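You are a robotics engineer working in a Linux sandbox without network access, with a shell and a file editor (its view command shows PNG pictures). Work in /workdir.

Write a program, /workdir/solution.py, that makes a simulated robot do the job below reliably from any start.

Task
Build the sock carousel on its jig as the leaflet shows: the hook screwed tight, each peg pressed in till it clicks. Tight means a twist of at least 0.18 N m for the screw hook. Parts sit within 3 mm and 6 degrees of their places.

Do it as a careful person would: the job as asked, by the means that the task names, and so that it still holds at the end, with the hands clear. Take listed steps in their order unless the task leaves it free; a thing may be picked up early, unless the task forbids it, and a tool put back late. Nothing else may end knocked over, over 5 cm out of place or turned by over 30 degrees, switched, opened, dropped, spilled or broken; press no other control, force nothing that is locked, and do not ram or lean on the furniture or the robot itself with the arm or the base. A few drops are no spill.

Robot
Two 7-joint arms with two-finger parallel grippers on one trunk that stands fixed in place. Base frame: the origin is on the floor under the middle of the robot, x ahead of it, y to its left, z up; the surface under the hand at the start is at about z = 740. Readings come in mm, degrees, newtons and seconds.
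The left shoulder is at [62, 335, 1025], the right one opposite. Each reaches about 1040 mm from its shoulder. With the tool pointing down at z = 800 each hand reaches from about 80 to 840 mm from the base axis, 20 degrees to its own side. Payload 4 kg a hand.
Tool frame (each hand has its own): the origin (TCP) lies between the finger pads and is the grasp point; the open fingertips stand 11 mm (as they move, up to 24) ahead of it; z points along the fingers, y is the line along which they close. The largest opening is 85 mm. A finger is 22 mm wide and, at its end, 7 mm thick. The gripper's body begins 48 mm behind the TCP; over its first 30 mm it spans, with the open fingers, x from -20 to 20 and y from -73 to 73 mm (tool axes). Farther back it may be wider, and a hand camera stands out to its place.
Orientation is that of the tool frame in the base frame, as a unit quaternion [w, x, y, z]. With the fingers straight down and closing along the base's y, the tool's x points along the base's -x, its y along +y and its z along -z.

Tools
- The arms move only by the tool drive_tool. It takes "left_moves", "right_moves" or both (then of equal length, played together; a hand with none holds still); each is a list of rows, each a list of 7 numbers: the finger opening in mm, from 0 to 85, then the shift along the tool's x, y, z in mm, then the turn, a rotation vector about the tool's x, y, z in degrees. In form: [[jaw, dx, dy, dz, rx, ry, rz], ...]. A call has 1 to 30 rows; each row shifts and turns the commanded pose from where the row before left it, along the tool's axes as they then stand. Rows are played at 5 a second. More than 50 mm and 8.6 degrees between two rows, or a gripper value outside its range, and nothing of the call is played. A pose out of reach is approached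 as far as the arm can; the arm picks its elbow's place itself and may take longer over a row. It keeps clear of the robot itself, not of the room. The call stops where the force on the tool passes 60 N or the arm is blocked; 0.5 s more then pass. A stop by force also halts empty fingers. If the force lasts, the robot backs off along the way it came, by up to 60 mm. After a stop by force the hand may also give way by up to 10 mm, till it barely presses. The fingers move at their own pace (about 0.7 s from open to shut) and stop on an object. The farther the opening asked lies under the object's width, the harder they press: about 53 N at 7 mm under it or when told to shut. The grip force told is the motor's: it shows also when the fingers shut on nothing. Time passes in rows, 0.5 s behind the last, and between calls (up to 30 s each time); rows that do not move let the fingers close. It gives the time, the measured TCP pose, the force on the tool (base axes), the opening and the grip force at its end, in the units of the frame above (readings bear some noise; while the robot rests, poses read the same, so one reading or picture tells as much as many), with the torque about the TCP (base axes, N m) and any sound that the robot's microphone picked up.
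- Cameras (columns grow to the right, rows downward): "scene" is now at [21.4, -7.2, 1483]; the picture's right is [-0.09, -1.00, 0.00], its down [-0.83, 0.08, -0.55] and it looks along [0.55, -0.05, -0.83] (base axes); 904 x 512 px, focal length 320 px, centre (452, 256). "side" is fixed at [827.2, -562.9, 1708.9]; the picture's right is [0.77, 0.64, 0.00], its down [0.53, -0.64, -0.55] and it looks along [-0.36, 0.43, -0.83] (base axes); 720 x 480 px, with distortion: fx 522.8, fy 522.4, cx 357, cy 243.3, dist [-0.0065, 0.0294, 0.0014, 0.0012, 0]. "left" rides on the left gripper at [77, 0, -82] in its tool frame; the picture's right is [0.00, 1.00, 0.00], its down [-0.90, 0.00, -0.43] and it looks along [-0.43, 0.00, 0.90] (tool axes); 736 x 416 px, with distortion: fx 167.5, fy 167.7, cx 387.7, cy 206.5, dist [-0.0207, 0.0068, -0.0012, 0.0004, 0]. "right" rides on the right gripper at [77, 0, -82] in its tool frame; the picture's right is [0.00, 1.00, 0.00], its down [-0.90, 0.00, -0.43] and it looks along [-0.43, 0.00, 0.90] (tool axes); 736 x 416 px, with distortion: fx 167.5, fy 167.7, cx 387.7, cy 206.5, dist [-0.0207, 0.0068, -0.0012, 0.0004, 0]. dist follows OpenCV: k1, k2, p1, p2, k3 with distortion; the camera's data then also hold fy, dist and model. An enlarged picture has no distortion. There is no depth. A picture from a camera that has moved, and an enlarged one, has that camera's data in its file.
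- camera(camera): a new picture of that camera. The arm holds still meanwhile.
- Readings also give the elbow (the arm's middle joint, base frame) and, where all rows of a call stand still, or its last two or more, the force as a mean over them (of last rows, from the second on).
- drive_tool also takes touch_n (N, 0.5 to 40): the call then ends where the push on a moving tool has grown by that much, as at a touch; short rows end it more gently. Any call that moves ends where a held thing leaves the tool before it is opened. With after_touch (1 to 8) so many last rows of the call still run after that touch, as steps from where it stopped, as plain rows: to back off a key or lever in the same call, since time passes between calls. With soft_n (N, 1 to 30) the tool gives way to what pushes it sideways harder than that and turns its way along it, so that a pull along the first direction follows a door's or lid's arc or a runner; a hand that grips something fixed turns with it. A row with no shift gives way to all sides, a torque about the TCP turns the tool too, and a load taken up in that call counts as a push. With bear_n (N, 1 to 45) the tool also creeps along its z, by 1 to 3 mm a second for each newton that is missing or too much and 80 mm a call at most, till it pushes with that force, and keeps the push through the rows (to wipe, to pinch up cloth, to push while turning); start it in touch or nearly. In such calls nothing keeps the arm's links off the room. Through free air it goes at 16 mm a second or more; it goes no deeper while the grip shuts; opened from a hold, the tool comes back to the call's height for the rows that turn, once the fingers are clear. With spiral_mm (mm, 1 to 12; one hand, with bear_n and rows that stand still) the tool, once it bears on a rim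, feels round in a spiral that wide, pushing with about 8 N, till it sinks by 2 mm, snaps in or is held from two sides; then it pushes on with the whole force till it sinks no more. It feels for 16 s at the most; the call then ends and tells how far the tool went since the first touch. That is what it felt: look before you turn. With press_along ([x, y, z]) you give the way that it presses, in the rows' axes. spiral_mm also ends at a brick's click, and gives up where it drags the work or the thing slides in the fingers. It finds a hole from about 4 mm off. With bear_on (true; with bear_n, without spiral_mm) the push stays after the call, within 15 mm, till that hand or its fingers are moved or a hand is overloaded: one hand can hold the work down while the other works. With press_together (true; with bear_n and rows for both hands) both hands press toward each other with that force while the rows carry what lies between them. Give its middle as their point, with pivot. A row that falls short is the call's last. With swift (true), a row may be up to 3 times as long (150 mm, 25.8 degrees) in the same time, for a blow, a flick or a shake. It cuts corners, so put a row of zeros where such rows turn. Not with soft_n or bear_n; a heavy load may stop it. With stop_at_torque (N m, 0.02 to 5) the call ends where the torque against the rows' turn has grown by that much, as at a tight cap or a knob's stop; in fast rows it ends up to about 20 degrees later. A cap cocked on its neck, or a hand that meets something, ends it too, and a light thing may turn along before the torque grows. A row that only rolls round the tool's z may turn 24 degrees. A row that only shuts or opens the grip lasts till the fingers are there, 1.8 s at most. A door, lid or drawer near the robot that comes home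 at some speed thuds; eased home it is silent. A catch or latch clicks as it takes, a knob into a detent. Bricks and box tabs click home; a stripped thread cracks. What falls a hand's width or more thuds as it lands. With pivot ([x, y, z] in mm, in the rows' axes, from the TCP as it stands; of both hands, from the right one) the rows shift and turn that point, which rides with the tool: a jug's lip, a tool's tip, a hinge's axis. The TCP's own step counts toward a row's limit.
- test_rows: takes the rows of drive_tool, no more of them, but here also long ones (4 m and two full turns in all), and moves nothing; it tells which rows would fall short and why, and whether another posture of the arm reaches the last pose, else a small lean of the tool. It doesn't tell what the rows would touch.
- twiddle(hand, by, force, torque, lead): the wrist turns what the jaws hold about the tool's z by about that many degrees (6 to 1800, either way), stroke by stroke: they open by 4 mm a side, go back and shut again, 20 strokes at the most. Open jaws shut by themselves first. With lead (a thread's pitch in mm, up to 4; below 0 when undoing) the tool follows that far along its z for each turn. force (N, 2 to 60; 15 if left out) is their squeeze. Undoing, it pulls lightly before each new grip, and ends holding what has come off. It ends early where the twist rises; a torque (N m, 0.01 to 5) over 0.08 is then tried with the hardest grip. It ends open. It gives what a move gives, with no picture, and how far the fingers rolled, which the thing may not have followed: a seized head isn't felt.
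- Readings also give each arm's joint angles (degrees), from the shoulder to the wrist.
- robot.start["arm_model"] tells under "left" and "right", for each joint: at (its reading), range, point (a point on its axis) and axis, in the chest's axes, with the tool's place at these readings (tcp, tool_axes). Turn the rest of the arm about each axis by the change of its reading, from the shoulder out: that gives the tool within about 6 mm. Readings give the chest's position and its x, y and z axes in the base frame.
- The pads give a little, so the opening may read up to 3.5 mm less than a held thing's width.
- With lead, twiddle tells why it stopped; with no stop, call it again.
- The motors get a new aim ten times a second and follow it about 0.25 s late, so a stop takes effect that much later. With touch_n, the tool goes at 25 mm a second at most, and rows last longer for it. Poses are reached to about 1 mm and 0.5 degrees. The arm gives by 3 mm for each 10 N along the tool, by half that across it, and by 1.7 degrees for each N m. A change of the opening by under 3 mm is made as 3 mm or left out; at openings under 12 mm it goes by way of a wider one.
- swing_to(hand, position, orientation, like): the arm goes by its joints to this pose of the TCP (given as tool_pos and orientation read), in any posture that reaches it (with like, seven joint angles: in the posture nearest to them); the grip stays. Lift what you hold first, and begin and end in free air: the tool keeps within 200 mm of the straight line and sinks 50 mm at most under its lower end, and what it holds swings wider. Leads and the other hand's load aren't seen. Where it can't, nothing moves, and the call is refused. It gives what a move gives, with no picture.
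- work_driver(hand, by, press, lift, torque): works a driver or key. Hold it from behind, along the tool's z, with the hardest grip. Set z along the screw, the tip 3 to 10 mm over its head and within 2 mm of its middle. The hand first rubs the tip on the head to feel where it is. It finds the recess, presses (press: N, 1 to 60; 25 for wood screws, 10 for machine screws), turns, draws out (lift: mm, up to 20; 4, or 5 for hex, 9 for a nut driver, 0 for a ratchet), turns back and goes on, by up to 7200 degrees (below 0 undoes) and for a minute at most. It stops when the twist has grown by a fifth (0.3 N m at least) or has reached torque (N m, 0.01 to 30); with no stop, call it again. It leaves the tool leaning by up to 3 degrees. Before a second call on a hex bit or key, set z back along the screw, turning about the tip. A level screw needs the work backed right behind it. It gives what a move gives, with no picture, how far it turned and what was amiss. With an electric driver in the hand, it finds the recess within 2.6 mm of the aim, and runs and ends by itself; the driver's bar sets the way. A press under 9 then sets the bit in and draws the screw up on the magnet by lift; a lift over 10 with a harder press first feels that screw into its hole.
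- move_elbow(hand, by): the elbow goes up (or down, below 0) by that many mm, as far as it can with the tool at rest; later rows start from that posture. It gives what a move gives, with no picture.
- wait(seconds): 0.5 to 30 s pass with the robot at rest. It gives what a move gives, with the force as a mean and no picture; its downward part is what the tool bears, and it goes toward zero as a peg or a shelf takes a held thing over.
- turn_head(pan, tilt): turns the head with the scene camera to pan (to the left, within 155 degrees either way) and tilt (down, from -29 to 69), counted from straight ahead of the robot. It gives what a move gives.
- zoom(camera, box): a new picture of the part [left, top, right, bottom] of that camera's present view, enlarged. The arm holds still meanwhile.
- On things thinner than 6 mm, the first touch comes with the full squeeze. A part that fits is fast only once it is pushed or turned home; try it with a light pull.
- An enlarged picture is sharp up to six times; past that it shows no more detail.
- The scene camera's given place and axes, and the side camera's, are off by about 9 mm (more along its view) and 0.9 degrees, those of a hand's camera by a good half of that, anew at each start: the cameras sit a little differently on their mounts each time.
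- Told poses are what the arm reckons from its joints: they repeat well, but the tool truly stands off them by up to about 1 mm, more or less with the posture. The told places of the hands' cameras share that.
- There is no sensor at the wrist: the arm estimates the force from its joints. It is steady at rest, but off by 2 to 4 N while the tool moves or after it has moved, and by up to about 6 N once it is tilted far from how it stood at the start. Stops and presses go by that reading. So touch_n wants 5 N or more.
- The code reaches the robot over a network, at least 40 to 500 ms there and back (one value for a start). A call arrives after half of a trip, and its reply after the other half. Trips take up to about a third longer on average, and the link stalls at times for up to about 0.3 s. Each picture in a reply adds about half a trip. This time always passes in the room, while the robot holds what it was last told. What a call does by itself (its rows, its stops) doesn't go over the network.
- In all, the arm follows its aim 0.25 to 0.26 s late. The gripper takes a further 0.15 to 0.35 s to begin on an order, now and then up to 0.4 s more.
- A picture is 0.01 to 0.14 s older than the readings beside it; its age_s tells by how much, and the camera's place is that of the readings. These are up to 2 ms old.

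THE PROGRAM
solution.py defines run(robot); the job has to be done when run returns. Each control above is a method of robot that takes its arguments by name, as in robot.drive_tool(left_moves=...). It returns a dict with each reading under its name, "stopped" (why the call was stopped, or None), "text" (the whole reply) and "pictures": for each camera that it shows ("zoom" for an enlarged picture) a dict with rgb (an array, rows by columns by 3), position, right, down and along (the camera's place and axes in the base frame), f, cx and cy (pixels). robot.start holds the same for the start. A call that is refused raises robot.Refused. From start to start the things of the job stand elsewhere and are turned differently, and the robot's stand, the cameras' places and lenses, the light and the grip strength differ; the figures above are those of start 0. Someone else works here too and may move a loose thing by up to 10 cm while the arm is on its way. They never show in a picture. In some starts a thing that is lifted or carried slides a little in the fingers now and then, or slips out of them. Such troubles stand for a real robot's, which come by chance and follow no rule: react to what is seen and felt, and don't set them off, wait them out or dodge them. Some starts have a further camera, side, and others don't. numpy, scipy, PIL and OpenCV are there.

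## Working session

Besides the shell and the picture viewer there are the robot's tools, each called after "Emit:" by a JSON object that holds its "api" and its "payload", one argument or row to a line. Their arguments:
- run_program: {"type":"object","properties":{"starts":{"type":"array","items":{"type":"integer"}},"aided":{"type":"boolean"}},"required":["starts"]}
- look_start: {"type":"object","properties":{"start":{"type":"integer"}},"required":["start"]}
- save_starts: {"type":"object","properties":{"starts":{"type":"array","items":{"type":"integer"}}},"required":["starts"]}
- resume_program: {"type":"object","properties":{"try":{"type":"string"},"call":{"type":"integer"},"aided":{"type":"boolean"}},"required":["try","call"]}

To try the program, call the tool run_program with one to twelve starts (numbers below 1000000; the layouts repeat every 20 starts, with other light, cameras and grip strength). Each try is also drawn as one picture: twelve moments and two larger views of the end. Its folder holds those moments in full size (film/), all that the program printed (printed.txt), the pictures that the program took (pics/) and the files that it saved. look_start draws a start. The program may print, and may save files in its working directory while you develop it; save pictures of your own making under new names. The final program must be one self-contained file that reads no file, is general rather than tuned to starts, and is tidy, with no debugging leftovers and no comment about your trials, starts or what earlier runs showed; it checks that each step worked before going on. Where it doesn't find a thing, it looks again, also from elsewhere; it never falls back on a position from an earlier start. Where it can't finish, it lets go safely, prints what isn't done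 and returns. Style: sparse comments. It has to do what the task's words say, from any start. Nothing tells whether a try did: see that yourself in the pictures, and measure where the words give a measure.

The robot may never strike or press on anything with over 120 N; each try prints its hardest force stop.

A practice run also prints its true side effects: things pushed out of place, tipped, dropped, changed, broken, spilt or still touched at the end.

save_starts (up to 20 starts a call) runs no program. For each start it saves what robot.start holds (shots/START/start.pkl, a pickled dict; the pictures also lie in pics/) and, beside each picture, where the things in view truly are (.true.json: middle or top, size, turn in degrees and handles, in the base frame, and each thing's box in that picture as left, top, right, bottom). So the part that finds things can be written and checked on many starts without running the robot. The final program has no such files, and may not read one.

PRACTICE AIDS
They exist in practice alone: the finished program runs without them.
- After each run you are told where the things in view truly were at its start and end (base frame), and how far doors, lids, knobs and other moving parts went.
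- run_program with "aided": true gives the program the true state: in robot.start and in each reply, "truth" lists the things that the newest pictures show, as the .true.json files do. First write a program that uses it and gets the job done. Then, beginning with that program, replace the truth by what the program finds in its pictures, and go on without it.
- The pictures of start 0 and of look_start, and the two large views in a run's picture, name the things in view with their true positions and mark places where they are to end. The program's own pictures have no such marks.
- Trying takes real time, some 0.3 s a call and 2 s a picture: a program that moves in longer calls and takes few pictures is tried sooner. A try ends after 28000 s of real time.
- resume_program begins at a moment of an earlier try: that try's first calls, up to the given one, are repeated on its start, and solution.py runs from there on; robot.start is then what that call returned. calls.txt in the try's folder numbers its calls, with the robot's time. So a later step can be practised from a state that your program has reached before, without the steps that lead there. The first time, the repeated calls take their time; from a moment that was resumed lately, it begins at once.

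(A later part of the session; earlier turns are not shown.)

```bash
cd /workdir && ls && ls src work && wc -l src/* && cat work/mk.sh && cat src/a_geo.py src/b_parts.py
```

```text
bak
pics
runs
shots
solution.py
src
start0
work
src:
a_geo.py
b_parts.py
c_kinds.py
d_view.py
e_hand.py
f_find.py
g_plan.py
h_job.py
y_run.py

work:
a.png
b.png
c1.py
c2.py
cal0.pkl
col.py
dbg.py
dbg2.py
dev.py
e1.py
e2.py
e3.py
e4.py
e5.py
e5a.py
e6.py
e7.py
e8.py
e9.py
f1.py
f2.py
f3.py
f4.py
f5.py
f6.py
g1.py
ik.py
layouts.pkl
m0.png
m1.png
mk.sh
mo.py
mont.py
o.png
probe.py
s1.py
st.py
sv.py
t1.py
t2.py
t3.py
t4.py
t5.py
t6.py
t7.py
tk.py
tr.py
worlds.pkl
  223 src/a_geo.py
  186 src/b_parts.py
   96 src/c_kinds.py
  195 src/d_view.py
  163 src/e_hand.py
  114 src/f_find.py
  130 src/g_plan.py
  556 src/h_job.py
    9 src/y_run.py
 1672 total
#!/bin/bash
cd /workdir; cat src/[a-y]_*.py "$@" > solution.py; python -c "compile(open('solution.py').read(),'s','exec')"; wc -l solution.py
"""Builds the sock carousel: hub, four arms, cover, hook, red pegs, yellow pegs.

Lengths are mm, angles degrees. A pose is a 4x4 matrix in the base frame.
"""
from functools import cache, cached_property, partial
from itertools import product

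import cv2
import numpy as np
from scipy.optimize import linear_sum_assignment
from scipy.spatial.transform import Rotation

TABLE = 740.0


# ---------------------------------------------------------------- poses

def shift(x=0.0, y=0.0, z=0.0):
    T = np.eye(4)
    T[:3, 3] = x, y, z
    return T


def turn(x=0.0, y=0.0, z=0.0):
    T = np.eye(4)
    T[:3, :3] = Rotation.from_rotvec([x, y, z], degrees=True).as_matrix()
    return T


def nudge(v):
    return shift(*v[:3]) @ turn(*v[3:])


def inv(T):
    return np.linalg.inv(T)


def apply(T, P):
    return np.asarray(P, float) @ T[:3, :3].T + T[:3, 3]


def rotvec(T):
    return Rotation.from_matrix(T[:3, :3]).as_rotvec(degrees=True)


def heading(T):
    return np.degrees(np.arctan2(T[1, 0], T[0, 0]))


def tilt(T):
    return np.degrees(np.arccos(np.clip(T[2, 2], -1, 1)))


def wrap(a, period=360.0):
    return (a + period / 2) % period - period / 2


def ramp(value, low, high):
    return np.clip((value - low) / (high - low), 0, 1)


def unit(v):
    return v / np.maximum(np.linalg.norm(v, axis=-1, keepdims=True), 1e-9)


def apart(A, B):
    return np.linalg.norm(A[:3, 3] - B[:3, 3]), np.linalg.norm(rotvec(inv(A) @ B))


FLIP = turn(y=180)


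def downward(x, y, z, yaw=0.0):
    """A tool pose with the fingers down and the camera looking toward `yaw`."""
    return shift(x, y, z) @ turn(z=yaw) @ FLIP


def between(A, B, extra=0.0):
    """Tool poses from A to B, one row apart, turning `extra` degrees more than the shortest way."""
    ends = []
    for T in (A, B):
        lean = unit(np.cross([0, 0, -1], T[:3, 2])) * tilt(T @ FLIP)
        ends.append(np.r_[T[:3, 3], lean, heading(turn(*-lean) @ T @ FLIP)])
    way = ends[1] - ends[0]
    way[6] = wrap(way[6]) + extra
    n = int(max(np.linalg.norm(way[:3]) / 42, np.linalg.norm(way[3:]) / 7.8) + 0.99)
    steps = [ends[0] + way * k / n for k in range(1, n + 1)]
    return [nudge(v[:6]) @ turn(z=v[6]) @ FLIP for v in steps]


# ---------------------------------------------------------------- shapes

class Shape:
    """Edges to be seen, tubes whose outline is seen, and convex solids that hide things."""

    def __init__(self, step=1.5):
        self.step = step
        self.points, self.tangents = np.zeros((0, 3)), np.zeros((0, 3))
        self.cores, self.axes, self.radii = np.zeros((0, 3)), np.zeros((0, 3)), np.zeros(0)
        self.solids, self.corners = [], []

    def _along(self, a, b):
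        a, b = np.array(a, float), np.array(b, float)
        n = int(np.linalg.norm(b - a) / self.step + 0.37) + 1
        return a + np.outer((np.arange(n) + 1) / (n + 1), b - a), np.tile(unit(b - a), (n, 1))

    def _edge(self, points, tangents):
        self.points = np.vstack([self.points, points])
        self.tangents = np.vstack([self.tangents, tangents])

    def line(self, a, b):
        self._edge(*self._along(a, b))

    def rectangle(self, x0, x1, y0, y1, z):
        corners = [(x0, y0, z), (x1, y0, z), (x1, y1, z), (x0, y1, z)]
        for k in range(4):
            self.line(corners[k - 1], corners[k])

    def arc(self, x, y, z, r, start=0.0, end=360.0):
        n = max(8, int(np.radians(end - start) * r / self.step + 0.37))
        a = np.radians(start + (end - start) * (np.arange(n) + 0.5) / n)
        c, s = np.cos(a), np.sin(a)
        self._edge(np.c_[x + r * c, y + r * s, z + 0 * a], np.c_[-s, c, 0 * a])

    def tube(self, a, b, r):
        cores, axes = self._along(a, b)
        self.cores = np.vstack([self.cores, cores])
        self.axes = np.vstack([self.axes, axes])
        self.radii = np.r_[self.radii, np.full(len(cores), r)]

    def prism(self, outline, z0, z1):
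        a = np.array(outline, float)
        e = np.roll(a, -1, 0) - a
        n = unit(np.c_[e[:, 1], -e[:, 0], 0 * e[:, 0]])
        sides = np.c_[n, -(n[:, :2] * a).sum(1)]
        self.solids.append(np.vstack([sides, [0, 0, 1, -z1], [0, 0, -1, z0]]))
        self.corners.append(np.array([(x, y, z) for x, y in outline for z in (z0, z1)], float))

    def block(self, x0, x1, y0, y1, z0, z1):
        self.prism([(x0, y0), (x1, y0), (x1, y1), (x0, y1)], z0, z1)

    def drum(self, x, y, r, z0, z1, sides=16):
        a = np.arange(sides) * 2 * np.pi / sides
        self.prism(np.c_[x + r * np.cos(a), y + r * np.sin(a)], z0, z1)

    def box(self, x0, x1, y0, y1, z0, z1, foot=True):
        self.block(x0, x1, y0, y1, z0, z1)
        self.rectangle(x0, x1, y0, y1, z1)
        if foot:
            self.rectangle(x0, x1, y0, y1, z0)
        for x in (x0, x1):
            for y in (y0, y1):
                self.line((x, y, z0), (x, y, z1))

    def cylinder(self, x, y, r, z0, z1, foot=True):
        self.drum(x, y, r, z0, z1, 24 if r > 10 else 8)
        self.arc(x, y, z1, r)
        if foot:
            self.arc(x, y, z0, r)
        self.tube((x, y, z0), (x, y, z1), r)

    def add(self, other, T=np.eye(4), edges=True):
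        if edges:
            self._edge(apply(T, other.points), other.tangents @ T[:3, :3].T)
            self.cores = np.vstack([self.cores, apply(T, other.cores)])
            self.axes = np.vstack([self.axes, other.axes @ T[:3, :3].T])
            self.radii = np.r_[self.radii, other.radii]
        back = inv(T)
        self.solids += [planes @ back for planes in other.solids]
        self.corners += [apply(T, corners) for corners in other.corners]
        return self

    def edges(self, eye):
        ray = eye - self.cores
        ray -= self.axes * (ray * self.axes).sum(1, keepdims=True)
        sine = (self.radii / np.maximum(np.linalg.norm(ray, axis=1), self.radii + 0.1))[:, None]
        ray = unit(ray)
        side = np.cross(self.axes, ray) * np.sqrt(1 - sine ** 2)
        r = self.radii[:, None]
        rims = [self.cores + r * (ray * sine + s * side) for s in (1, -1)]
        return np.vstack([self.points, *rims]), np.vstack([self.tangents, self.axes, self.axes])

    def depth(self, eye, rays, margin=0.0):
        """How far each ray, of unit length, goes before it meets a solid."""
        first = np.full(len(rays), np.inf)
        for planes, corners in zip(self.solids, self.corners):
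            cone = unit(corners - eye)
            axis = unit(cone.sum(0))
            width = (cone @ axis).min()
            near = np.flatnonzero(rays @ axis > (width - 0.002 if width > 0 else -1))
            if len(near):
                rate = rays[near] @ planes[:, :3].T
                t = (margin - planes[:, :3] @ eye - planes[:, 3]) / np.where(np.abs(rate) < 1e-9, 1e-9, rate)
                enter = np.where(rate < 0, t, 0).max(1)
                enter[enter >= np.where(rate >= 0, t, np.inf).min(1)] = np.inf
                first[near] = np.minimum(first[near], enter)
        return first

    def hides(self, eye, points, margin=-0.3):
        return self.depth(eye, unit(points - eye), margin) < np.linalg.norm(points - eye, axis=1)

    def outline(self, project, size):
        """The solids as a mask, given a projection of points to pixels."""
        mask = np.zeros(size[::-1], np.uint8)
        for corners in self.corners:
            pixels = np.clip(project(corners), -4000, 4000)
            cv2.fillConvexPoly(mask, cv2.convexHull(np.round(pixels * 8).astype(np.int32)), 1, cv2.LINE_8, 3)
        return mask

    def clearance(self, points, most=40.0):
        """About how far each point stands off the solids."""
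        gaps = np.full(len(points), most)
        low, high = points.min(0) - most, points.max(0) + most
        for planes, corners in zip(self.solids, self.corners):
            if (corners.max(0) > low).all() and (corners.min(0) < high).all():
                gaps = np.minimum(gaps, (planes[:, :3] @ points.T + planes[:, 3:]).max(0))
        return gaps

    @cached_property
    def cloud(self):
        return np.vstack([*self.corners, self.points[::8]])


# ---------------------------------------------------------------- the kit and the gripper

def jig_shape():
    """Origin on the table under the key, x toward one of the forks."""
    s = Shape(3).add(board_shape(), turn(z=45))
    post, fork, screw = Shape(1.5), Shape(2), Shape()
    post.cylinder(0, 0, 22, 12, 69.6)
    post.block(-8, 8, -8, 8, 70, 76)
    post.rectangle(-8, 8, -8, 8, 69.8)
    post.rectangle(-7, 7, -7, 7, 77)
    fork.block(109.6, 123.2, -17.9, 17.9, 12, 82)
    fork.rectangle(109.6, 123.2, -17.9, 17.9, 12)
    for x in (109.6, 123.2):
        fork.line((x, -11, 82.1), (x, 11, 82.1))
    for side in (1, -1):
        y0, y1 = sorted((14 * side, 17.9 * side))
        fork.block(109.6, 123.2, y0, y1, 82, 89.6)
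        fork.rectangle(109.6, 123.2, y0, y1, 89.6)
        for x in (109.6, 123.2):
            fork.line((x, 17.9 * side, 12), (x, 17.9 * side, 89.6))
    screw.arc(100.3, 0, 12.5, 4.5)
    for k in range(4):
        s.add(fork, turn(z=90 * k)).add(screw, turn(z=90 * k + 45))
    return s.add(post)


def board_shape():
    s = Shape(3)
    s.box(-119.8, 119.8, -119.8, 119.8, 0, 12, foot=False)
    return s


def hub_shape():
    s, quarter = Shape(1.2), Shape(1.2)
    s.cylinder(0, 0, 29.1, -2, 10, foot=False)
    s.arc(0, 0, 0, 29.1)
    s.box(-9.7, 9.7, -9.7, 9.7, 10, 21.5)
    s.drum(0, 0, 4, 21.5, 44.4, 8)
    s.tube((0, 0, 21.5), (0, 0, 44.4), 4)
    s.arc(0, 0, 45.3, 3)
    corners = [(10.9, 10.9), (26.8, 10.9), (10.9, 26.8)]
    quarter.prism([*corners[:2], (20.4, 20.4), corners[2]], 10, 21.4)
    for z in (10, 21.4):
        for end in corners[1:]:
            quarter.line((*corners[0], z), (*end, z))
    for corner in corners:
        quarter.line((*corner, 10), (*corner, 21.4))
    quarter.arc(0, 0, 21.4, 28.9, 22, 68)
    quarter.drum(20.1, 0, 2.7, 10, 17.8, 8)
    quarter.tube((20.1, 0, 10), (20.1, 0, 17.8), 2.75)
    quarter.arc(20.1, 0, 18.8, 2.2)
    for k in range(4):
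        s.add(quarter, turn(z=90 * k))
    return Shape().add(s, shift(z=2))


def arm_shape():
    """Origin under the middle, x from the pin hole toward the tip."""
    s = Shape(1.5)
    s.box(-74.9, 74.9, -9.9, 9.9, 0, 12)
    s.rectangle(-52.2, -16, -2.05, 2.05, 12)
    for z in (0, 12):
        s.arc(-66, 0, z, 3.17)
        for x in SLOTS.values():
            s.rectangle(x - 10.5, x + 10.5, -5.2, 5.2, z)
    return s


def cover_shape():
    s = Shape(1.5)
    s.cylinder(0, 0, 29, 0, 10)
    s.arc(0, 0, 0, 4.5)
    s.arc(0, 0, 10, 4.5)
    return s


def hook_shape():
    """Origin under the nut, the ring in the x-z plane."""
    s = Shape(1.2)
    s.cylinder(0, 0, 14.2, 0, 17.5)
    s.drum(0, 0, 12, 17.5, 19.2)
    s.arc(0, 0, 19.2, 12.1)
    s.drum(0, 0, 2.5, 19, 34, 6)
    path = [(0, 0, 20.5), (0, 0, 34)]
    path += [(20.3 * np.cos(a), 0, 58 + 20.3 * np.sin(a)) for a in np.radians(np.linspace(-44, 188, 14))]
    for a, b in zip(path, path[1:]):
        s.tube(a, b, 3.3)
    for x, _, z in path[1:]:
        s.block(x - 2.2, x + 2.2, -2.2, 2.2, z - 2.2, z + 2.2)
    return s


def peg_head_shape():
    """Origin under the head, x along it; its edges are rounded."""
    s, r = Shape(1.0), 1.8
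    x, y, z0, z1 = 14 - r, 7 - r, r, 14 - r
    s.block(-14, 14, -y, y, z0, z1)
    s.block(-x, x, -7, 7, z0, z1)
    s.block(-x, x, -y, y, 0, 14)
    s.block(-13.3, 13.3, -6.3, 6.3, 0.7, 13.3)
    for a in (1, -1):
        for z in (z0, z1):
            s.tube((-x, a * y, z), (x, a * y, z), r)
            s.tube((a * x, -y, z), (a * x, y, z), r)
        for b in (1, -1):
            s.tube((a * x, b * y, z0), (a * x, b * y, z1), r)
    return s


def peg_shape():
    s = peg_head_shape()
    s.block(-9.4, 9.4, -4.4, 4.4, -12, 0)
    outline = [(9.7, -14), (5.3, -52), (3.8, -59.6)]
    legs = Shape()
    legs.prism([(-9.7, -14), (-3.8, -59.6), (3.8, -59.6), (9.7, -14)], -4.4, 4.4)
    s.add(legs, turn(x=90))
    s.rectangle(-3.8, 3.8, -4.4, 4.4, -59.6)
    for a in (1, -1):
        for y in (4.4, -4.4):
            s.line((9.4 * a, y, 0), (9.4 * a, y, -12))
            for (x0, z0), (x1, z1) in zip(outline, outline[1:]):
                s.line((a * x0, y, z0), (a * x1, y, z1))
    return s


def rest_shape():
    s = Shape(3)
    s.block(-110, 110, -55, 55, 0, 70)
    s.rectangle(-110, 110, -55, 55, 70)
    return s


def leaflet_shape():
    """Origin on the table in the middle of the front edge, x toward the back."""
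    s, side = Shape(5), Shape()
    side.prism([(0, 0), (195, 0), (124, 266)], -210, 210)
    s.line((0, -210, 0), (0, 210, 0))
    for y in (-210, 210):
        s.line((0, y, 0), (124, y, 266))
    return s.add(side, turn(x=90))


def finger_reach(gap):
    """How far the fingertips stand ahead of the TCP."""
    return min(24.2, -32.4 + np.sqrt(57.15 ** 2 - (gap / 2 - 5.3) ** 2))


def gripper_boxes(gap):
    """The two pads first, then the knuckles, the body, the camera and the wrist."""
    tip, y = finger_reach(gap), gap / 2
    finger = [(-11, 11, y, y + 9, tip - 37, tip), (-19, 19, y - 2, y + 22, tip - 58, tip - 37),
              (-19, 19, 0, y / 2 + 47, -62, tip - 58)]
    boxes = [(x0, x1, *sorted((side * y0, side * y1)), z0, z1)
             for x0, x1, y0, y1, z0, z1 in finger for side in (1, -1)]
    return boxes + [(-20, 20, -65 - y / 4, 65 + y / 4, -95, -54), (64, 100, -15, 15, -118, -80),
                    (-55, 38, -38, 38, -125, -82), (-45, 80, -46, 46, -168, -125), (-45, 45, -45, 45, -310, -168)]


@cache
def gripper_shape(gap, camera=True):
    s = Shape()
    for box in gripper_boxes(gap)[:None if camera else 7]:
        s.block(*box)
    return s


@cache
def gripper_cloud(gap):
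    """Points on the gripper, and the room that each needs."""
    points, needs = [], []
    for k, box in enumerate(gripper_boxes(gap)):
        low, high = np.reshape(box, (3, 2)).T
        step = 7 if k < 2 else 13 if k < 8 else 24
        grid = np.stack(np.meshgrid(*[np.linspace(a, b, int((b - a) / step) + 2) for a, b in zip(low, high)]), -1)
        points.append(grid[((grid == low) | (grid == high)).any(-1)])
        needs.append(np.full(len(points[-1]), 1.5 if k < 2 else 4.0 if k < 6 else 7.0))
    return np.vstack(points), np.concatenate(needs)


SLOTS = {"red": 4.2, "yellow": 56.1}
JIG, HUB, ARM, COVER, HOOK = jig_shape(), hub_shape(), arm_shape(), cover_shape(), hook_shape()
HEAD, PEG, REST, LEAFLET = peg_head_shape(), peg_shape(), rest_shape(), leaflet_shape()
HOLES = [shift(x, y, 70) for x in (-75, -25, 25, 75) for y in (-30, 30)]
CAMERA = shift(77, 0, -82) @ turn(z=90) @ turn(x=-25.55)
```

```bash
cd /workdir && cat src/c_kinds.py src/d_view.py
```

```text
# ---------------------------------------------------------------- kinds of parts and their seats

class Lie:
    """A way for a part to lie on a level top.

    `height` is that of its upper side, `yaws` are the turns that give different outlines, and
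    `twins` the further turns that only its marks tell apart.
    """

    def __init__(self, shape, pose, height, yaws=range(0, 360, 10), twins=(0,)):
        self.shape, self.pose = Shape().add(shape, pose), pose
        self.height, self.yaws, self.twins = height, yaws, twins


class Grip:
    def __init__(self, pose, width, cost=0.0):
        self.pose, self.width, self.cost = pose, width, cost


def pinches(tips, width, yaws=(0, 180), leans=(0, 9, -9, 17, -17, 25, -25), cost=0.0, lie=np.eye(4)):
    """Grips from above with the fingertips at `tips`, leaning about the line along which they close."""
    return [Grip(inv(lie) @ shift(*tips) @ shift(z=11 * abs(np.sin(np.radians(lean)))) @ turn(z=yaw) @ turn(y=lean)
                 @ downward(0, 0, finger_reach(width)), width, cost) for yaw in yaws for lean in leans]


class Kind:
    """`turns` are the turns at which it fits its seat, and `entry` is how high over the seat it enters."""

    def __init__(self, name, shape, colour, lies, grips, turns, entry):
        self.name, self.shape, self.colour = name, shape, colour
        self.lies, self.grips, self.turns, self.entry = lies, grips, turns, entry


def hub_kind():
    lies = [Lie(HUB, np.eye(4), 16, (0,), (0, 22, 45, 67))]
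    grips = pinches((0, 0, 3), 58, range(45, 360, 90))
    grips += pinches((0, 0, 3), 58, [a for a in range(0, 360, 15) if a % 90 != 45], cost=0.5)
    return Kind("hub", HUB, "white", lies, grips, range(0, 360, 90), 8)


def arm_kind():
    lies = [Lie(ARM, np.eye(4), 12, range(0, 180, 4), (0, 180))]
    grips = [grip for x, cost in ((-8, 0), (7, 0.3), (-26, 0.6)) for grip in pinches((x, 0, 2.5), 20, cost=cost)]
    return Kind("arm", ARM, "teal", lies, grips, (0,), 12)


def cover_kind():
    lies = [Lie(COVER, np.eye(4), 10, (0,))]
    return Kind("cover", COVER, "white", lies, pinches((0, 0, 2), 58, range(0, 360, 20)), range(0, 360, 40), 24)


def hook_kind():
    lies = [Lie(HOOK, shift(-35, 0, 14.4) @ turn(y=96) @ turn(z=roll), 12) for roll in (73, -73)]
    grips = pinches((0, 0, 41), 7, leans=(0,))
    for lie in lies:
        grips += pinches((-26, 0, 3.5), 28, lie=lie.pose)
    for roll in range(3, 360, 10):
        grips += pinches((9.6, 0, 4.5), 19, (90, 270), (0,), 1.0, turn(y=90) @ turn(z=roll))
    return Kind("hook", HOOK, "teal", lies, grips, range(0, 360, 20), 14)


def peg_kind(colour):
    return Kind(colour + " peg", PEG, colour, [], pinches((0, 0, 3), 14), (0, 180), 61)


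KINDS = {"hub": hub_kind(), "arm": arm_kind(), "cover": cover_kind(), "hook": hook_kind(),
         "red": peg_kind("red"), "yellow": peg_kind("yellow")}


class Part:
    """A part that isn't built in; `lie` is None where it doesn't lie on a level top."""

    def __init__(self, kind, pose, lie=None):
        self.kind, self.pose, self.lie = kind, pose, lie


class Seat:
    """A place in the carousel, in the jig's frame, and the seat whose part carries it."""

    def __init__(self, kind, place, base=None):
        self.kind, self.place, self.base = KINDS[kind], place, base
        self.filled = self.done = False


def carousel():
    hub = Seat("hub", shift(z=69.8))
    arms = [Seat("arm", turn(z=90 * k) @ shift(86.1, 0, 82.4), hub) for k in range(4)]
    cover = Seat("cover", shift(z=94.6), hub)
    pegs = [Seat(colour, arm.place @ shift(x, 0, 12), arm) for colour, x in SLOTS.items() for arm in arms]
    return [hub, *arms, cover, Seat("hook", shift(z=104.6), cover), *pegs]


THUMBS = [grip for yaw in range(0, 360, 90) for lean in (0, 9, -9, 17, -17)
          for grip in pinches((-6 * np.sign(lean), 0, 14.9), 0, (0,), (lean,), yaw % 180 / 300, turn(z=yaw))]


# ---------------------------------------------------------------- pictures

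class View:
    """An enlarged picture from a hand's camera; `mask` holds what stands in the way."""

    def __init__(self, picture, hand):
        self.rgb, self.f, self.hand = picture["rgb"], picture["f"], hand
        self.centre = np.array([picture["cx"], picture["cy"]]) - 0.5
        self.size = np.array(self.rgb.shape[1::-1])
        self.tone = cv2.GaussianBlur(self.rgb.astype(np.float32), (0, 0), 0.9)
        self.told = shift(*picture["position"])
        axes = np.c_[picture["right"], picture["down"], picture["along"]]
        self.told[:3, :3] = Rotation.from_matrix(axes).as_matrix()
        self.tool = self.told @ inv(CAMERA)
        self.mask = Shape()

    @property
    def pose(self):
        return self.told @ self.hand.mount

    @property
    def eye(self):
        return self.pose[:3, 3]

    def project(self, points):
        q = (points - self.eye) @ self.pose[:3, :3]
        return self.centre + self.f * q[..., :2] / np.maximum(q[..., 2:], 1.0)

    def inside(self, pixels, border=3):
        return ((pixels > border) & (pixels < self.size - 1 - border)).all(-1)

    def sample(self, image, pixels):
        flat = pixels.reshape(len(pixels), -1, 2).astype(np.float32)
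        parts = [cv2.remap(image, flat[k:k + 20000], None, cv2.INTER_LINEAR, borderMode=cv2.BORDER_REPLICATE)
                 for k in range(0, len(flat), 20000)]
        return np.concatenate(parts).reshape(pixels.shape[:-1] + image.shape[2:])

    def visible(self, shape, T):
        """Edge points of the shape at T that can be seen, in the shape's own frame."""
        eye = apply(inv(T), self.eye)
        points, tangents = shape.edges(eye)
        world = apply(T, points)
        keep = self.inside(self.project(world)) & ~shape.hides(eye, points)
        keep &= ~self.mask.hides(self.eye, world, 0.3)
        keep &= np.abs((unit(points - eye) * tangents).sum(1)) < 0.97
        return np.flatnonzero(keep), points[keep], tangents[keep]

    def normals(self, points, tangents):
        pixels = self.project(points)
        t = unit(self.project(points + 0.2 * tangents) - pixels)
        return pixels, np.stack([-t[..., 1], t[..., 0]], -1)

    def find_edges(self, points, tangents, reach):
        """Looks across each edge, `reach` mm either way, for the picture's nearest strong edge."""
        pixels, normals = self.normals(points, tangents)
        scale = self.f / ((points - self.eye) @ self.pose[:3, 2])
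        span = np.maximum(reach * scale, 2.0)[:, None]
        n = int(min(span.max(), 70)) + 2
        steps = np.arange(-n, n + 1.0)
        across = pixels[:, None] + steps[:, None] * normals[:, None]
        along = np.stack([normals[:, 1], -normals[:, 0]], -1)[:, None]
        tone = sum(self.sample(self.tone, across + k * along) for k in (-1.5, 0, 1.5)) / 3
        slope = np.linalg.norm(tone[:, 2:] - tone[:, :-2], axis=2) / 2 / (tone.mean((1, 2))[:, None] + 25)
        mid, steps = slope[:, 1:-1], steps[2:-2]
        peak = (mid >= slope[:, :-2]) & (mid > slope[:, 2:]) & (np.abs(steps) <= span)
        worth = peak * np.minimum(mid, 0.12) * np.exp(-(steps / span) ** 2)
        best, row = worth.argmax(1), np.arange(len(points))
        a, b, c = slope[row, best], slope[row, best + 1], slope[row, best + 2]
        offset = steps[best] + np.clip((a - c) / np.minimum(2 * (a - 2 * b + c), -1e-9), -1, 1)
        weight = np.clip((b - 0.012) / 0.04, 0, 1) * (worth[row, best] > 0)
        return pixels + offset[:, None] * normals, normals / scale[:, None], weight

    def region(self, shape, T):
        """Rows and columns of pixels that show the shape at T."""
        rows, columns = np.nonzero(shape.outline(lambda points: self.project(apply(T, points)), self.size))
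        some = np.linspace(0, len(rows) - 1, min(len(rows), 4999)).astype(int)
        rows, columns = rows[some], columns[some]
        rays = unit(np.c_[np.c_[columns, rows] - self.centre, np.full(len(some), self.f)]) @ self.pose[:3, :3].T
        own = shape.depth(apply(inv(T), self.eye), rays @ T[:3, :3], 0.2)
        seen = own < self.mask.depth(self.eye, rays)
        return rows[seen], columns[seen]

    def explained(self, shape, T):
        """The share of the picture's edges within the shape's outline that the shape accounts for."""
        own = self.region(shape, T)
        _, points, tangents = self.visible(shape, T)
        drawn = np.ones(self.size[::-1], np.uint8)
        for along in np.linspace(-0.8, 0.8, 7):
            u, v = np.round(self.project(apply(T, points + along * tangents))).astype(int).T
            drawn[np.clip(v, 0, self.size[1] - 1), np.clip(u, 0, self.size[0] - 1)] = 0
        scale = self.f / np.linalg.norm(T[:3, 3] - self.eye)
        near = cv2.distanceTransform(drawn, cv2.DIST_L2, 3) < 1.6 + 0.7 * scale
        strength = self.contrast[own]
        return (strength * near[own]).sum() / max(strength.sum(), 1e-6)

    @cached_property
    def contrast(self):
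        slope = np.linalg.norm(np.dstack(np.gradient(self.tone, axis=(0, 1))), axis=2)
        slope /= cv2.blur(self.tone.mean(2), (9, 9)) + 25
        return ramp(slope - cv2.GaussianBlur(slope, (0, 0), 3), 0.015, 0.06)

    @cached_property
    def tints(self):
        """How much each pixel is of each of the kit's colours, from 0 to 1."""
        tone = self.tone + 2
        light = tone.mean(2)
        dull = (np.ptp(tone, axis=2) < 0.22 * light) & (light > 30) & (light < 150)
        dark = 80.0
        if dull.mean() > 0.15:
            tone = tone / np.median(tone[dull] / light[dull, None], axis=0)
            dark = np.median(light[dull])
        r, g, b = np.moveaxis(tone / (light[..., None] + 8), 2, 0)
        grey = 1 - ramp(np.abs(r - b), 0.14, 0.26)
        return {"teal": ramp(np.minimum(g, b) - r, 0.05, 0.13),
                "white": grey * ramp(np.log(light / dark), 0.1, 0.75),
                "wood": ramp(r - b, 0.05, 0.2) * ramp(light / dark, 1.0, 1.4),
                "red": ramp((r - g) - 1.3 * (g - b), 0.08, 0.2) * ramp(r - g, 0.15, 0.3),
                "yellow": ramp((g - b) - 1.3 * (r - g), 0.1, 0.22) * ramp(g - b, 0.25, 0.4)}

    def colour_share(self, shape, T, colour):
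        own = self.region(shape, T)
        return self.tints[colour][own].mean() if len(own[0]) > 20 else 0.0

    def coloured(self, shape, T, colour):
        if colour == "white":
            return self.colour_share(shape, T, "teal") < 0.25
        return self.colour_share(shape, T, colour) > 0.5


def solve(stage, spread, reaches):
    """Fits parameters so that model edges meet picture edges.

    stage(v) sets the cameras and returns (view, shape, pose) triples; `spread` is how far each
    parameter may be expected to be from zero. Returns v and the share of edges that were met.
    """
    spread = np.asarray(spread, float)
    v = np.zeros(len(spread))
    share = 0.0
    for reach in reaches:
        pairs = []
        for view, shape, T in stage(v):
            _, points, tangents = view.visible(shape, T)
            if len(points):
                pairs.append((points, *view.find_edges(apply(T, points), tangents @ T[:3, :3].T, reach)))
            else:
                pairs.append((points, np.zeros((0, 2)), np.zeros((0, 2)), np.zeros(0)))
        weight = np.concatenate([pair[3] for pair in pairs])
        if len(weight) < 12:
            return v, 0.0

        def misses(u):
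            return np.concatenate([((view.project(apply(T, points)) - pixels) * normals).sum(1)
                                   for (view, _, T), (points, pixels, normals, _) in zip(stage(u), pairs)])

        miss = misses(v)
        slopes = np.stack([(misses(v + 0.01 * e) - miss) / 0.01 for e in np.eye(len(v))], 1)
        step, left = np.zeros(len(v)), miss
        for soft in (reach, reach / 2, reach / 4, reach / 4):
            w = weight / (1 + (left / soft) ** 2) ** 2 / max(reach / 2, 0.5) ** 2
            step = -np.linalg.solve(slopes.T @ (slopes * w[:, None]) + np.diag(spread ** -2),
                                    slopes.T @ (w * miss) + v / spread ** 2)
            left = miss + slopes @ step
        v = v + step
        share = np.mean((weight > 0.15) & (np.abs(left) < max(reach / 2, 0.4)))
    stage(v)
    return v, share


FLAT = (20, 20, 0, 0, 0, 20)
COARSE = (8, 6, 4, 3, 2, 2)
FINE = (4, 3, 2, 1.5, 1, 0.7, 0.5)


def fit(views, shape, T, spread=FLAT, reaches=FINE):
    """Refines the pose T; `spread` is the freedom along and about the shape's own axes."""
    spread = np.asarray(spread, float)
    free = np.eye(6)[spread > 0]
    v, share = solve(lambda u: [(view, shape, T @ nudge(u @ free)) for view in views], spread[spread > 0], reaches)
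    return T @ nudge(v @ free), share


def match(views, shape, T, spread=FLAT, reaches=FINE):
    """A fit with a score that also counts the picture's edges which the shape leaves unexplained."""
    T, share = fit(views, shape, T, spread, reaches)
    return share * np.mean([view.explained(shape, T) for view in views]), T


def best_lie(views, lies, ground, reaches):
    """The score, the lie and the ground pose that suit the pictures best near `ground`."""
    tried = [(*match(views, lie.shape, ground @ turn(z=twin), FLAT, reaches), lie)
             for lie in lies for twin in lie.twins]
    score, ground, lie = max(tried, key=lambda entry: entry[0])
    return score, lie, ground
```

```bash
cd /workdir && cat src/e_hand.py src/f_find.py
```

```text
# ---------------------------------------------------------------- the hands

WRIST, UPPER_ARM, FOREARM = 310.0, 421.0, 314.0
NEAR, FAR = 275.0, 722.0


class Mishap(Exception):
    """A step went wrong; a new look and another attempt may mend it."""


class Hand:
    def __init__(self, robot, side):
        self.robot, self.side = robot, side
        self.sign = 1 if side == "left" else -1
        self.shoulder = np.array([62.0, 335.0 * self.sign, 1025.0])
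        self.lens = robot.start["pictures"][side]
        self.reply = robot.start
        self.aim = self.pose
        self.jaw = 85.0
        self.mount = np.eye(4)      # how the camera truly sits
        self.bias = np.eye(4)       # from the pose that the camera gives to the one that is read
        self.jig = None             # the jig as this hand sees it
        self.part = self.hold = None
        self.clicked = False
        self.failed = []            # tool poses at which something went wrong

    def read(self, name):
        return self.reply[f"{self.side}_{name}"]

    @property
    def pose(self):
        w, x, y, z = self.read("orientation")
        T = shift(*self.read("tool_pos"))
        T[:3, :3] = Rotation.from_quat([x, y, z, w]).as_matrix()
        return T

    @property
    def gap(self):
        return round(self.read("finger_gap"))

    @property
    def force(self):
        return np.array(self.read("force"))

    def posture(self, T):
        """The wrist's distance from the shoulder, its bend and its roll, with the elbow up."""
        x, y, z = T[:3, :3].T
        way = T[:3, 3] - WRIST * z - self.shoulder
        reach, (c, s) = np.linalg.norm(way), way[:2] / np.hypot(*way[:2])
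        pitch = np.arcsin(way[2] / reach) - np.arccos(np.clip(
            (reach ** 2 + FOREARM ** 2 - UPPER_ARM ** 2) / (2 * reach * FOREARM), -1, 1))
        bend = np.arccos(np.clip(z @ [c * np.cos(pitch), s * np.cos(pitch), np.sin(pitch)], -1, 1))
        ahead = np.array([c, s, -0.6])
        return reach, np.degrees(bend), np.degrees(np.arctan2(ahead @ y, ahead @ x))

    def strain(self, T):
        reach, bend, roll = self.posture(T)
        if not (NEAR < reach < FAR and bend < 112 and abs(roll) < 168):
            return np.inf
        return (2 * ramp(reach, 670, FAR) ** 2 + 2 * ramp(-reach, -350, -NEAR) + ramp(bend, 95, 112)
                + ramp(abs(roll), 110, 168))

    def within_reach(self, T):
        way = T[:3, 3] - WRIST * T[:3, 2] - self.shoulder
        reach = np.linalg.norm(way)
        if reach > FAR:
            return shift(*way[:2] * (np.sqrt(FAR ** 2 - way[2] ** 2) / np.hypot(*way[:2]) - 1)) @ T
        return shift(*way * max(NEAR / reach - 1, 0)) @ T

    def rows(self, poses, step=48.0, spin=8.4):
        """Rows through the poses and the aim after each; rounding is carried into the next row."""
        rows, aims, last = [], [self.aim], self.aim
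        for goal in poses:
            way, swing = goal[:3, 3] - last[:3, 3], rotvec(inv(last) @ goal)
            n = int(max(1, np.ceil(np.linalg.norm(way) / step), np.ceil(np.linalg.norm(swing) / spin)))
            for part in np.arange(1, n + 1) / n:
                move = inv(aims[-1]) @ shift(*way * part) @ last @ turn(*swing * part)
                row = np.r_[move[:3, 3].round(1), rotvec(move).round(2)]
                rows.append([self.jaw, *row.tolist()])
                aims.append(aims[-1] @ nudge(row))
            last = goal
        return rows, aims

    def can(self, poses):
        rows, _ = self.rows(poses[::-(len(poses) // 28 + 1)][::-1], 1000, 170)
        return "would fall short" not in self.robot.test_rows(**{f"{self.side}_moves": rows})["text"]

    def drive(self, rows, **options):
        self.reply = self.robot.drive_tool(**{f"{self.side}_moves": rows}, **options)
        self.clicked |= "snap" in str(self.reply.get("heard"))
        return self.reply

    def go(self, *poses, step=48.0, spin=8.4, **options):
        """Moves through the poses; False where it was stopped or fell short."""
        rows, aims = self.rows(poses, step, spin)
        for part in np.array_split(np.arange(len(rows)), -(-len(rows) // 30)):
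            reply = self.drive([rows[k] for k in part], **options)
            first, self.aim = aims[part[0]], aims[part[-1] + 1]
            if reply["stopped"] or "out of reach" in reply["text"]:
                if "row's line" in str(reply["stopped"]) and len(poses) == 1:
                    way = unit(self.aim[:3, 3] - first[:3, 3])
                    self.aim = shift(*way * (way @ (self.pose - self.aim)[:3, 3])) @ self.aim
                else:
                    self.aim = self.pose
                self.check_hold()
                return False
        return True

    def rise(self, height, step=15.0):
        return self.go(shift(z=height) @ self.aim, step=step)

    def settle(self, T):
        """Comes to the pose more closely than a single move does."""
        self.go(T @ inv(self.pose) @ self.aim, step=4)
        for gain in (0.5, 1, 1, 1):
            miss = (T - self.pose)[:2, 3]
            if np.hypot(*miss) < 0.35:
                break
            aim = shift(*gain * miss) @ self.aim
            self.go(shift(0, 3, 4) @ aim, shift(z=2) @ aim, aim, step=1.7)

    def pause(self):
        self.drive([[self.jaw, 0, 0, 0, 0, 0, 0]] * 2)

    def grip(self, jaw):
        self.jaw = float(jaw)
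        self.drive([[self.jaw, 0, 0, 0, 0, 0, 0]])

    def take(self, part, hold):
        """Shuts the fingers on the part."""
        self.grip(0)
        self.part, self.hold = part, hold
        self.check_hold()

    def check_hold(self):
        if self.part and self.gap < self.hold.width - 4:
            name, self.part = self.part.kind.name, None
            raise Mishap(f"the {name} isn't in the {self.side} hand")

    def release(self, jaw):
        self.part = None
        self.grip(jaw)

    def look(self, points, border=8.0):
        """An enlarged picture that takes in the points, with a border in mm."""
        size = np.array(self.lens["rgb"].shape[1::-1])
        q = apply(inv(self.pose @ CAMERA @ self.mount), points)
        scale = self.lens["f"] / np.maximum(q[:, 2:], 20)
        pixels = scale * q[:, :2] + [self.lens["cx"], self.lens["cy"]]
        low, high = (pixels - scale * border).min(0), (pixels + scale * border).max(0)
        return self.zoom((low + high) / 2, ((high - low) / size).max())

    def zoom(self, middle, share):
        size = np.array(self.lens["rgb"].shape[1::-1])
        half = size / 2 * np.clip(share, 1 / 6, 0.9)
        middle = np.clip(middle, half, size - half)
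        box = np.round(np.r_[middle - half, middle + half]).astype(int).tolist()
        view = View(self.robot.zoom(camera=self.side, box=box)["pictures"]["zoom"], self)
        view.mask.add(gripper_shape(self.gap, False), view.tool)
        self.bias = inv(view.tool) @ self.pose
        return view


# ---------------------------------------------------------------- finding things

CELL = 2.5
GROUND = np.stack(np.meshgrid(np.arange(80, 980, CELL), np.arange(-720, 720, CELL)), -1)


def footprint(shape, T, half):
    return shape.outline(lambda points: apply(T, points)[:, :2] / CELL + half, (2 * half + 1,) * 2)


def grown(mask, mm):
    return cv2.dilate(mask, cv2.getStructuringElement(cv2.MORPH_ELLIPSE, (2 * int(mm / CELL) + 1,) * 2))


class Survey:
    """Pictures of the table from above, merged into ground plans."""

    def __init__(self, views):
        self.views = views
        self.known = Shape()

    def plan(self, colour, height):
        points = np.dstack([GROUND, np.full(GROUND.shape[:2], TABLE + height)])
        total, weight = np.zeros(GROUND.shape[:2], np.float32), 1e-6
        for view in self.views:
            pixels = view.project(points)
            free = 1 - Shape().add(view.mask).add(self.known).outline(view.project, view.size)
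            steep = unit(view.eye - points)[..., 2] ** 12
            w = view.sample(cv2.erode(free, None).astype(np.float32), pixels) * view.inside(pixels) * steep
            total += w * view.sample(view.tints[colour].astype(np.float32), pixels)
            weight = weight + w
        return (total / weight).astype(np.float32)

    def search(self, colour, height, shape, yaws, count=1, rim=None):
        """The best places on the table for the shape, with their scores."""
        plan = self.plan(colour, height)
        half = int((np.linalg.norm(shape.cloud[:, :2], axis=1).max() + 30) / CELL)
        best, turned = np.full(plan.shape, -1.0), np.zeros(plan.shape)
        for yaw in yaws:
            own = footprint(shape, turn(z=yaw), half)
            band = footprint(rim, turn(z=yaw), half) if rim else grown(own, 13) - grown(own, 3)
            score = cv2.filter2D(plan, -1, own / own.sum() - band / band.sum(), borderType=cv2.BORDER_CONSTANT)
            turned[score > best] = yaw
            best = np.maximum(best, score)
        found = []
        for _ in range(count):
            cell = np.unravel_index(best.argmax(), best.shape)
            T = shift(*GROUND[cell], TABLE) @ turn(z=turned[cell])
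            found.append((best[cell], T))
            taken = shape.outline(lambda p: (apply(T, p)[:, :2] - GROUND[0, 0]) / CELL, best.shape[::-1])
            best[(grown(taken, 15) > 0) | (np.linalg.norm(GROUND - GROUND[cell], axis=2) < 20)] = -1
        return found

    def showing(self, shape, T, count=1):
        """The pictures that show the shape at T best."""
        points = apply(T, shape.cloud)

        def worth(view):
            seen = view.inside(view.project(points)) & ~view.mask.hides(view.eye, points)
            seen &= ~self.known.hides(view.eye, points, -3)
            return seen.mean() ** 2 * view.f / np.linalg.norm(view.eye - T[:3, 3]) ** 2
        return sorted(self.views, key=worth, reverse=True)[:count]

    def refine(self, shape, T, spread=FLAT, count=1):
        return fit(self.showing(shape, T, count), shape, T, spread, COARSE)

    def jig(self):
        (score, T), = self.search("wood", 12, board_shape(), range(-45, 45, 3))
        T, share = self.refine(JIG, T @ turn(z=45), (20, 20, 5, 0, 0, 10))
        return T if score > 0.4 and share > 0.3 else None

    def rest(self):
        (score, T), = self.search("wood", 70, REST, range(0, 180, 4))
        return self.refine(REST, T)[0] if score > 0.4 else None

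    def leaflet(self):
        foot, front = Shape(), Shape()
        foot.block(2, 22, -210, 210, 0, 1)
        front.block(-22, -2, -210, 210, 0, 1)
        (score, T), = self.search("white", 0, foot, range(-50, 51, 2), rim=front)
        return self.refine(LEAFLET, T, count=3)[0] if score > 0.25 else None

    def pegs(self, rest):
        """The pegs that stand in the rest."""
        found = []
        for hole in HOLES:
            view, = self.showing(HEAD, rest @ hole)
            share, colour = max((view.colour_share(HEAD, rest @ hole, colour), colour) for colour in SLOTS)
            if share > 0.4:
                found.append(Part(KINDS[colour], rest @ hole))
        return found

    def lying(self, wanted):
        """Parts that lie on the table, as many of each kind as `wanted` lists at the most."""
        guesses = []
        for kind in dict.fromkeys(wanted):
            for lie in kind.lies:
                for score, ground in self.search(kind.colour, lie.height, lie.shape, lie.yaws, 6):
                    if score > 0.42:
                        edges, _, ground = best_lie(self.showing(lie.shape, ground), [lie], ground, COARSE)
                        guesses.append((score + edges, Part(kind, ground @ lie.pose, lie)))
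        found, wanted = [], list(wanted)
        for score, part in sorted(guesses, key=lambda guess: -guess[0]):
            if score > 0.7 and part.kind in wanted and not any(overlap(part, other) for other in found):
                wanted.remove(part.kind)
                found.append(part)
        return found


def overlap(a, b):
    points = apply(inv(b.pose) @ a.pose, a.kind.shape.cloud)
    return np.mean(b.kind.shape.clearance(points) < 5) > 0.3
```

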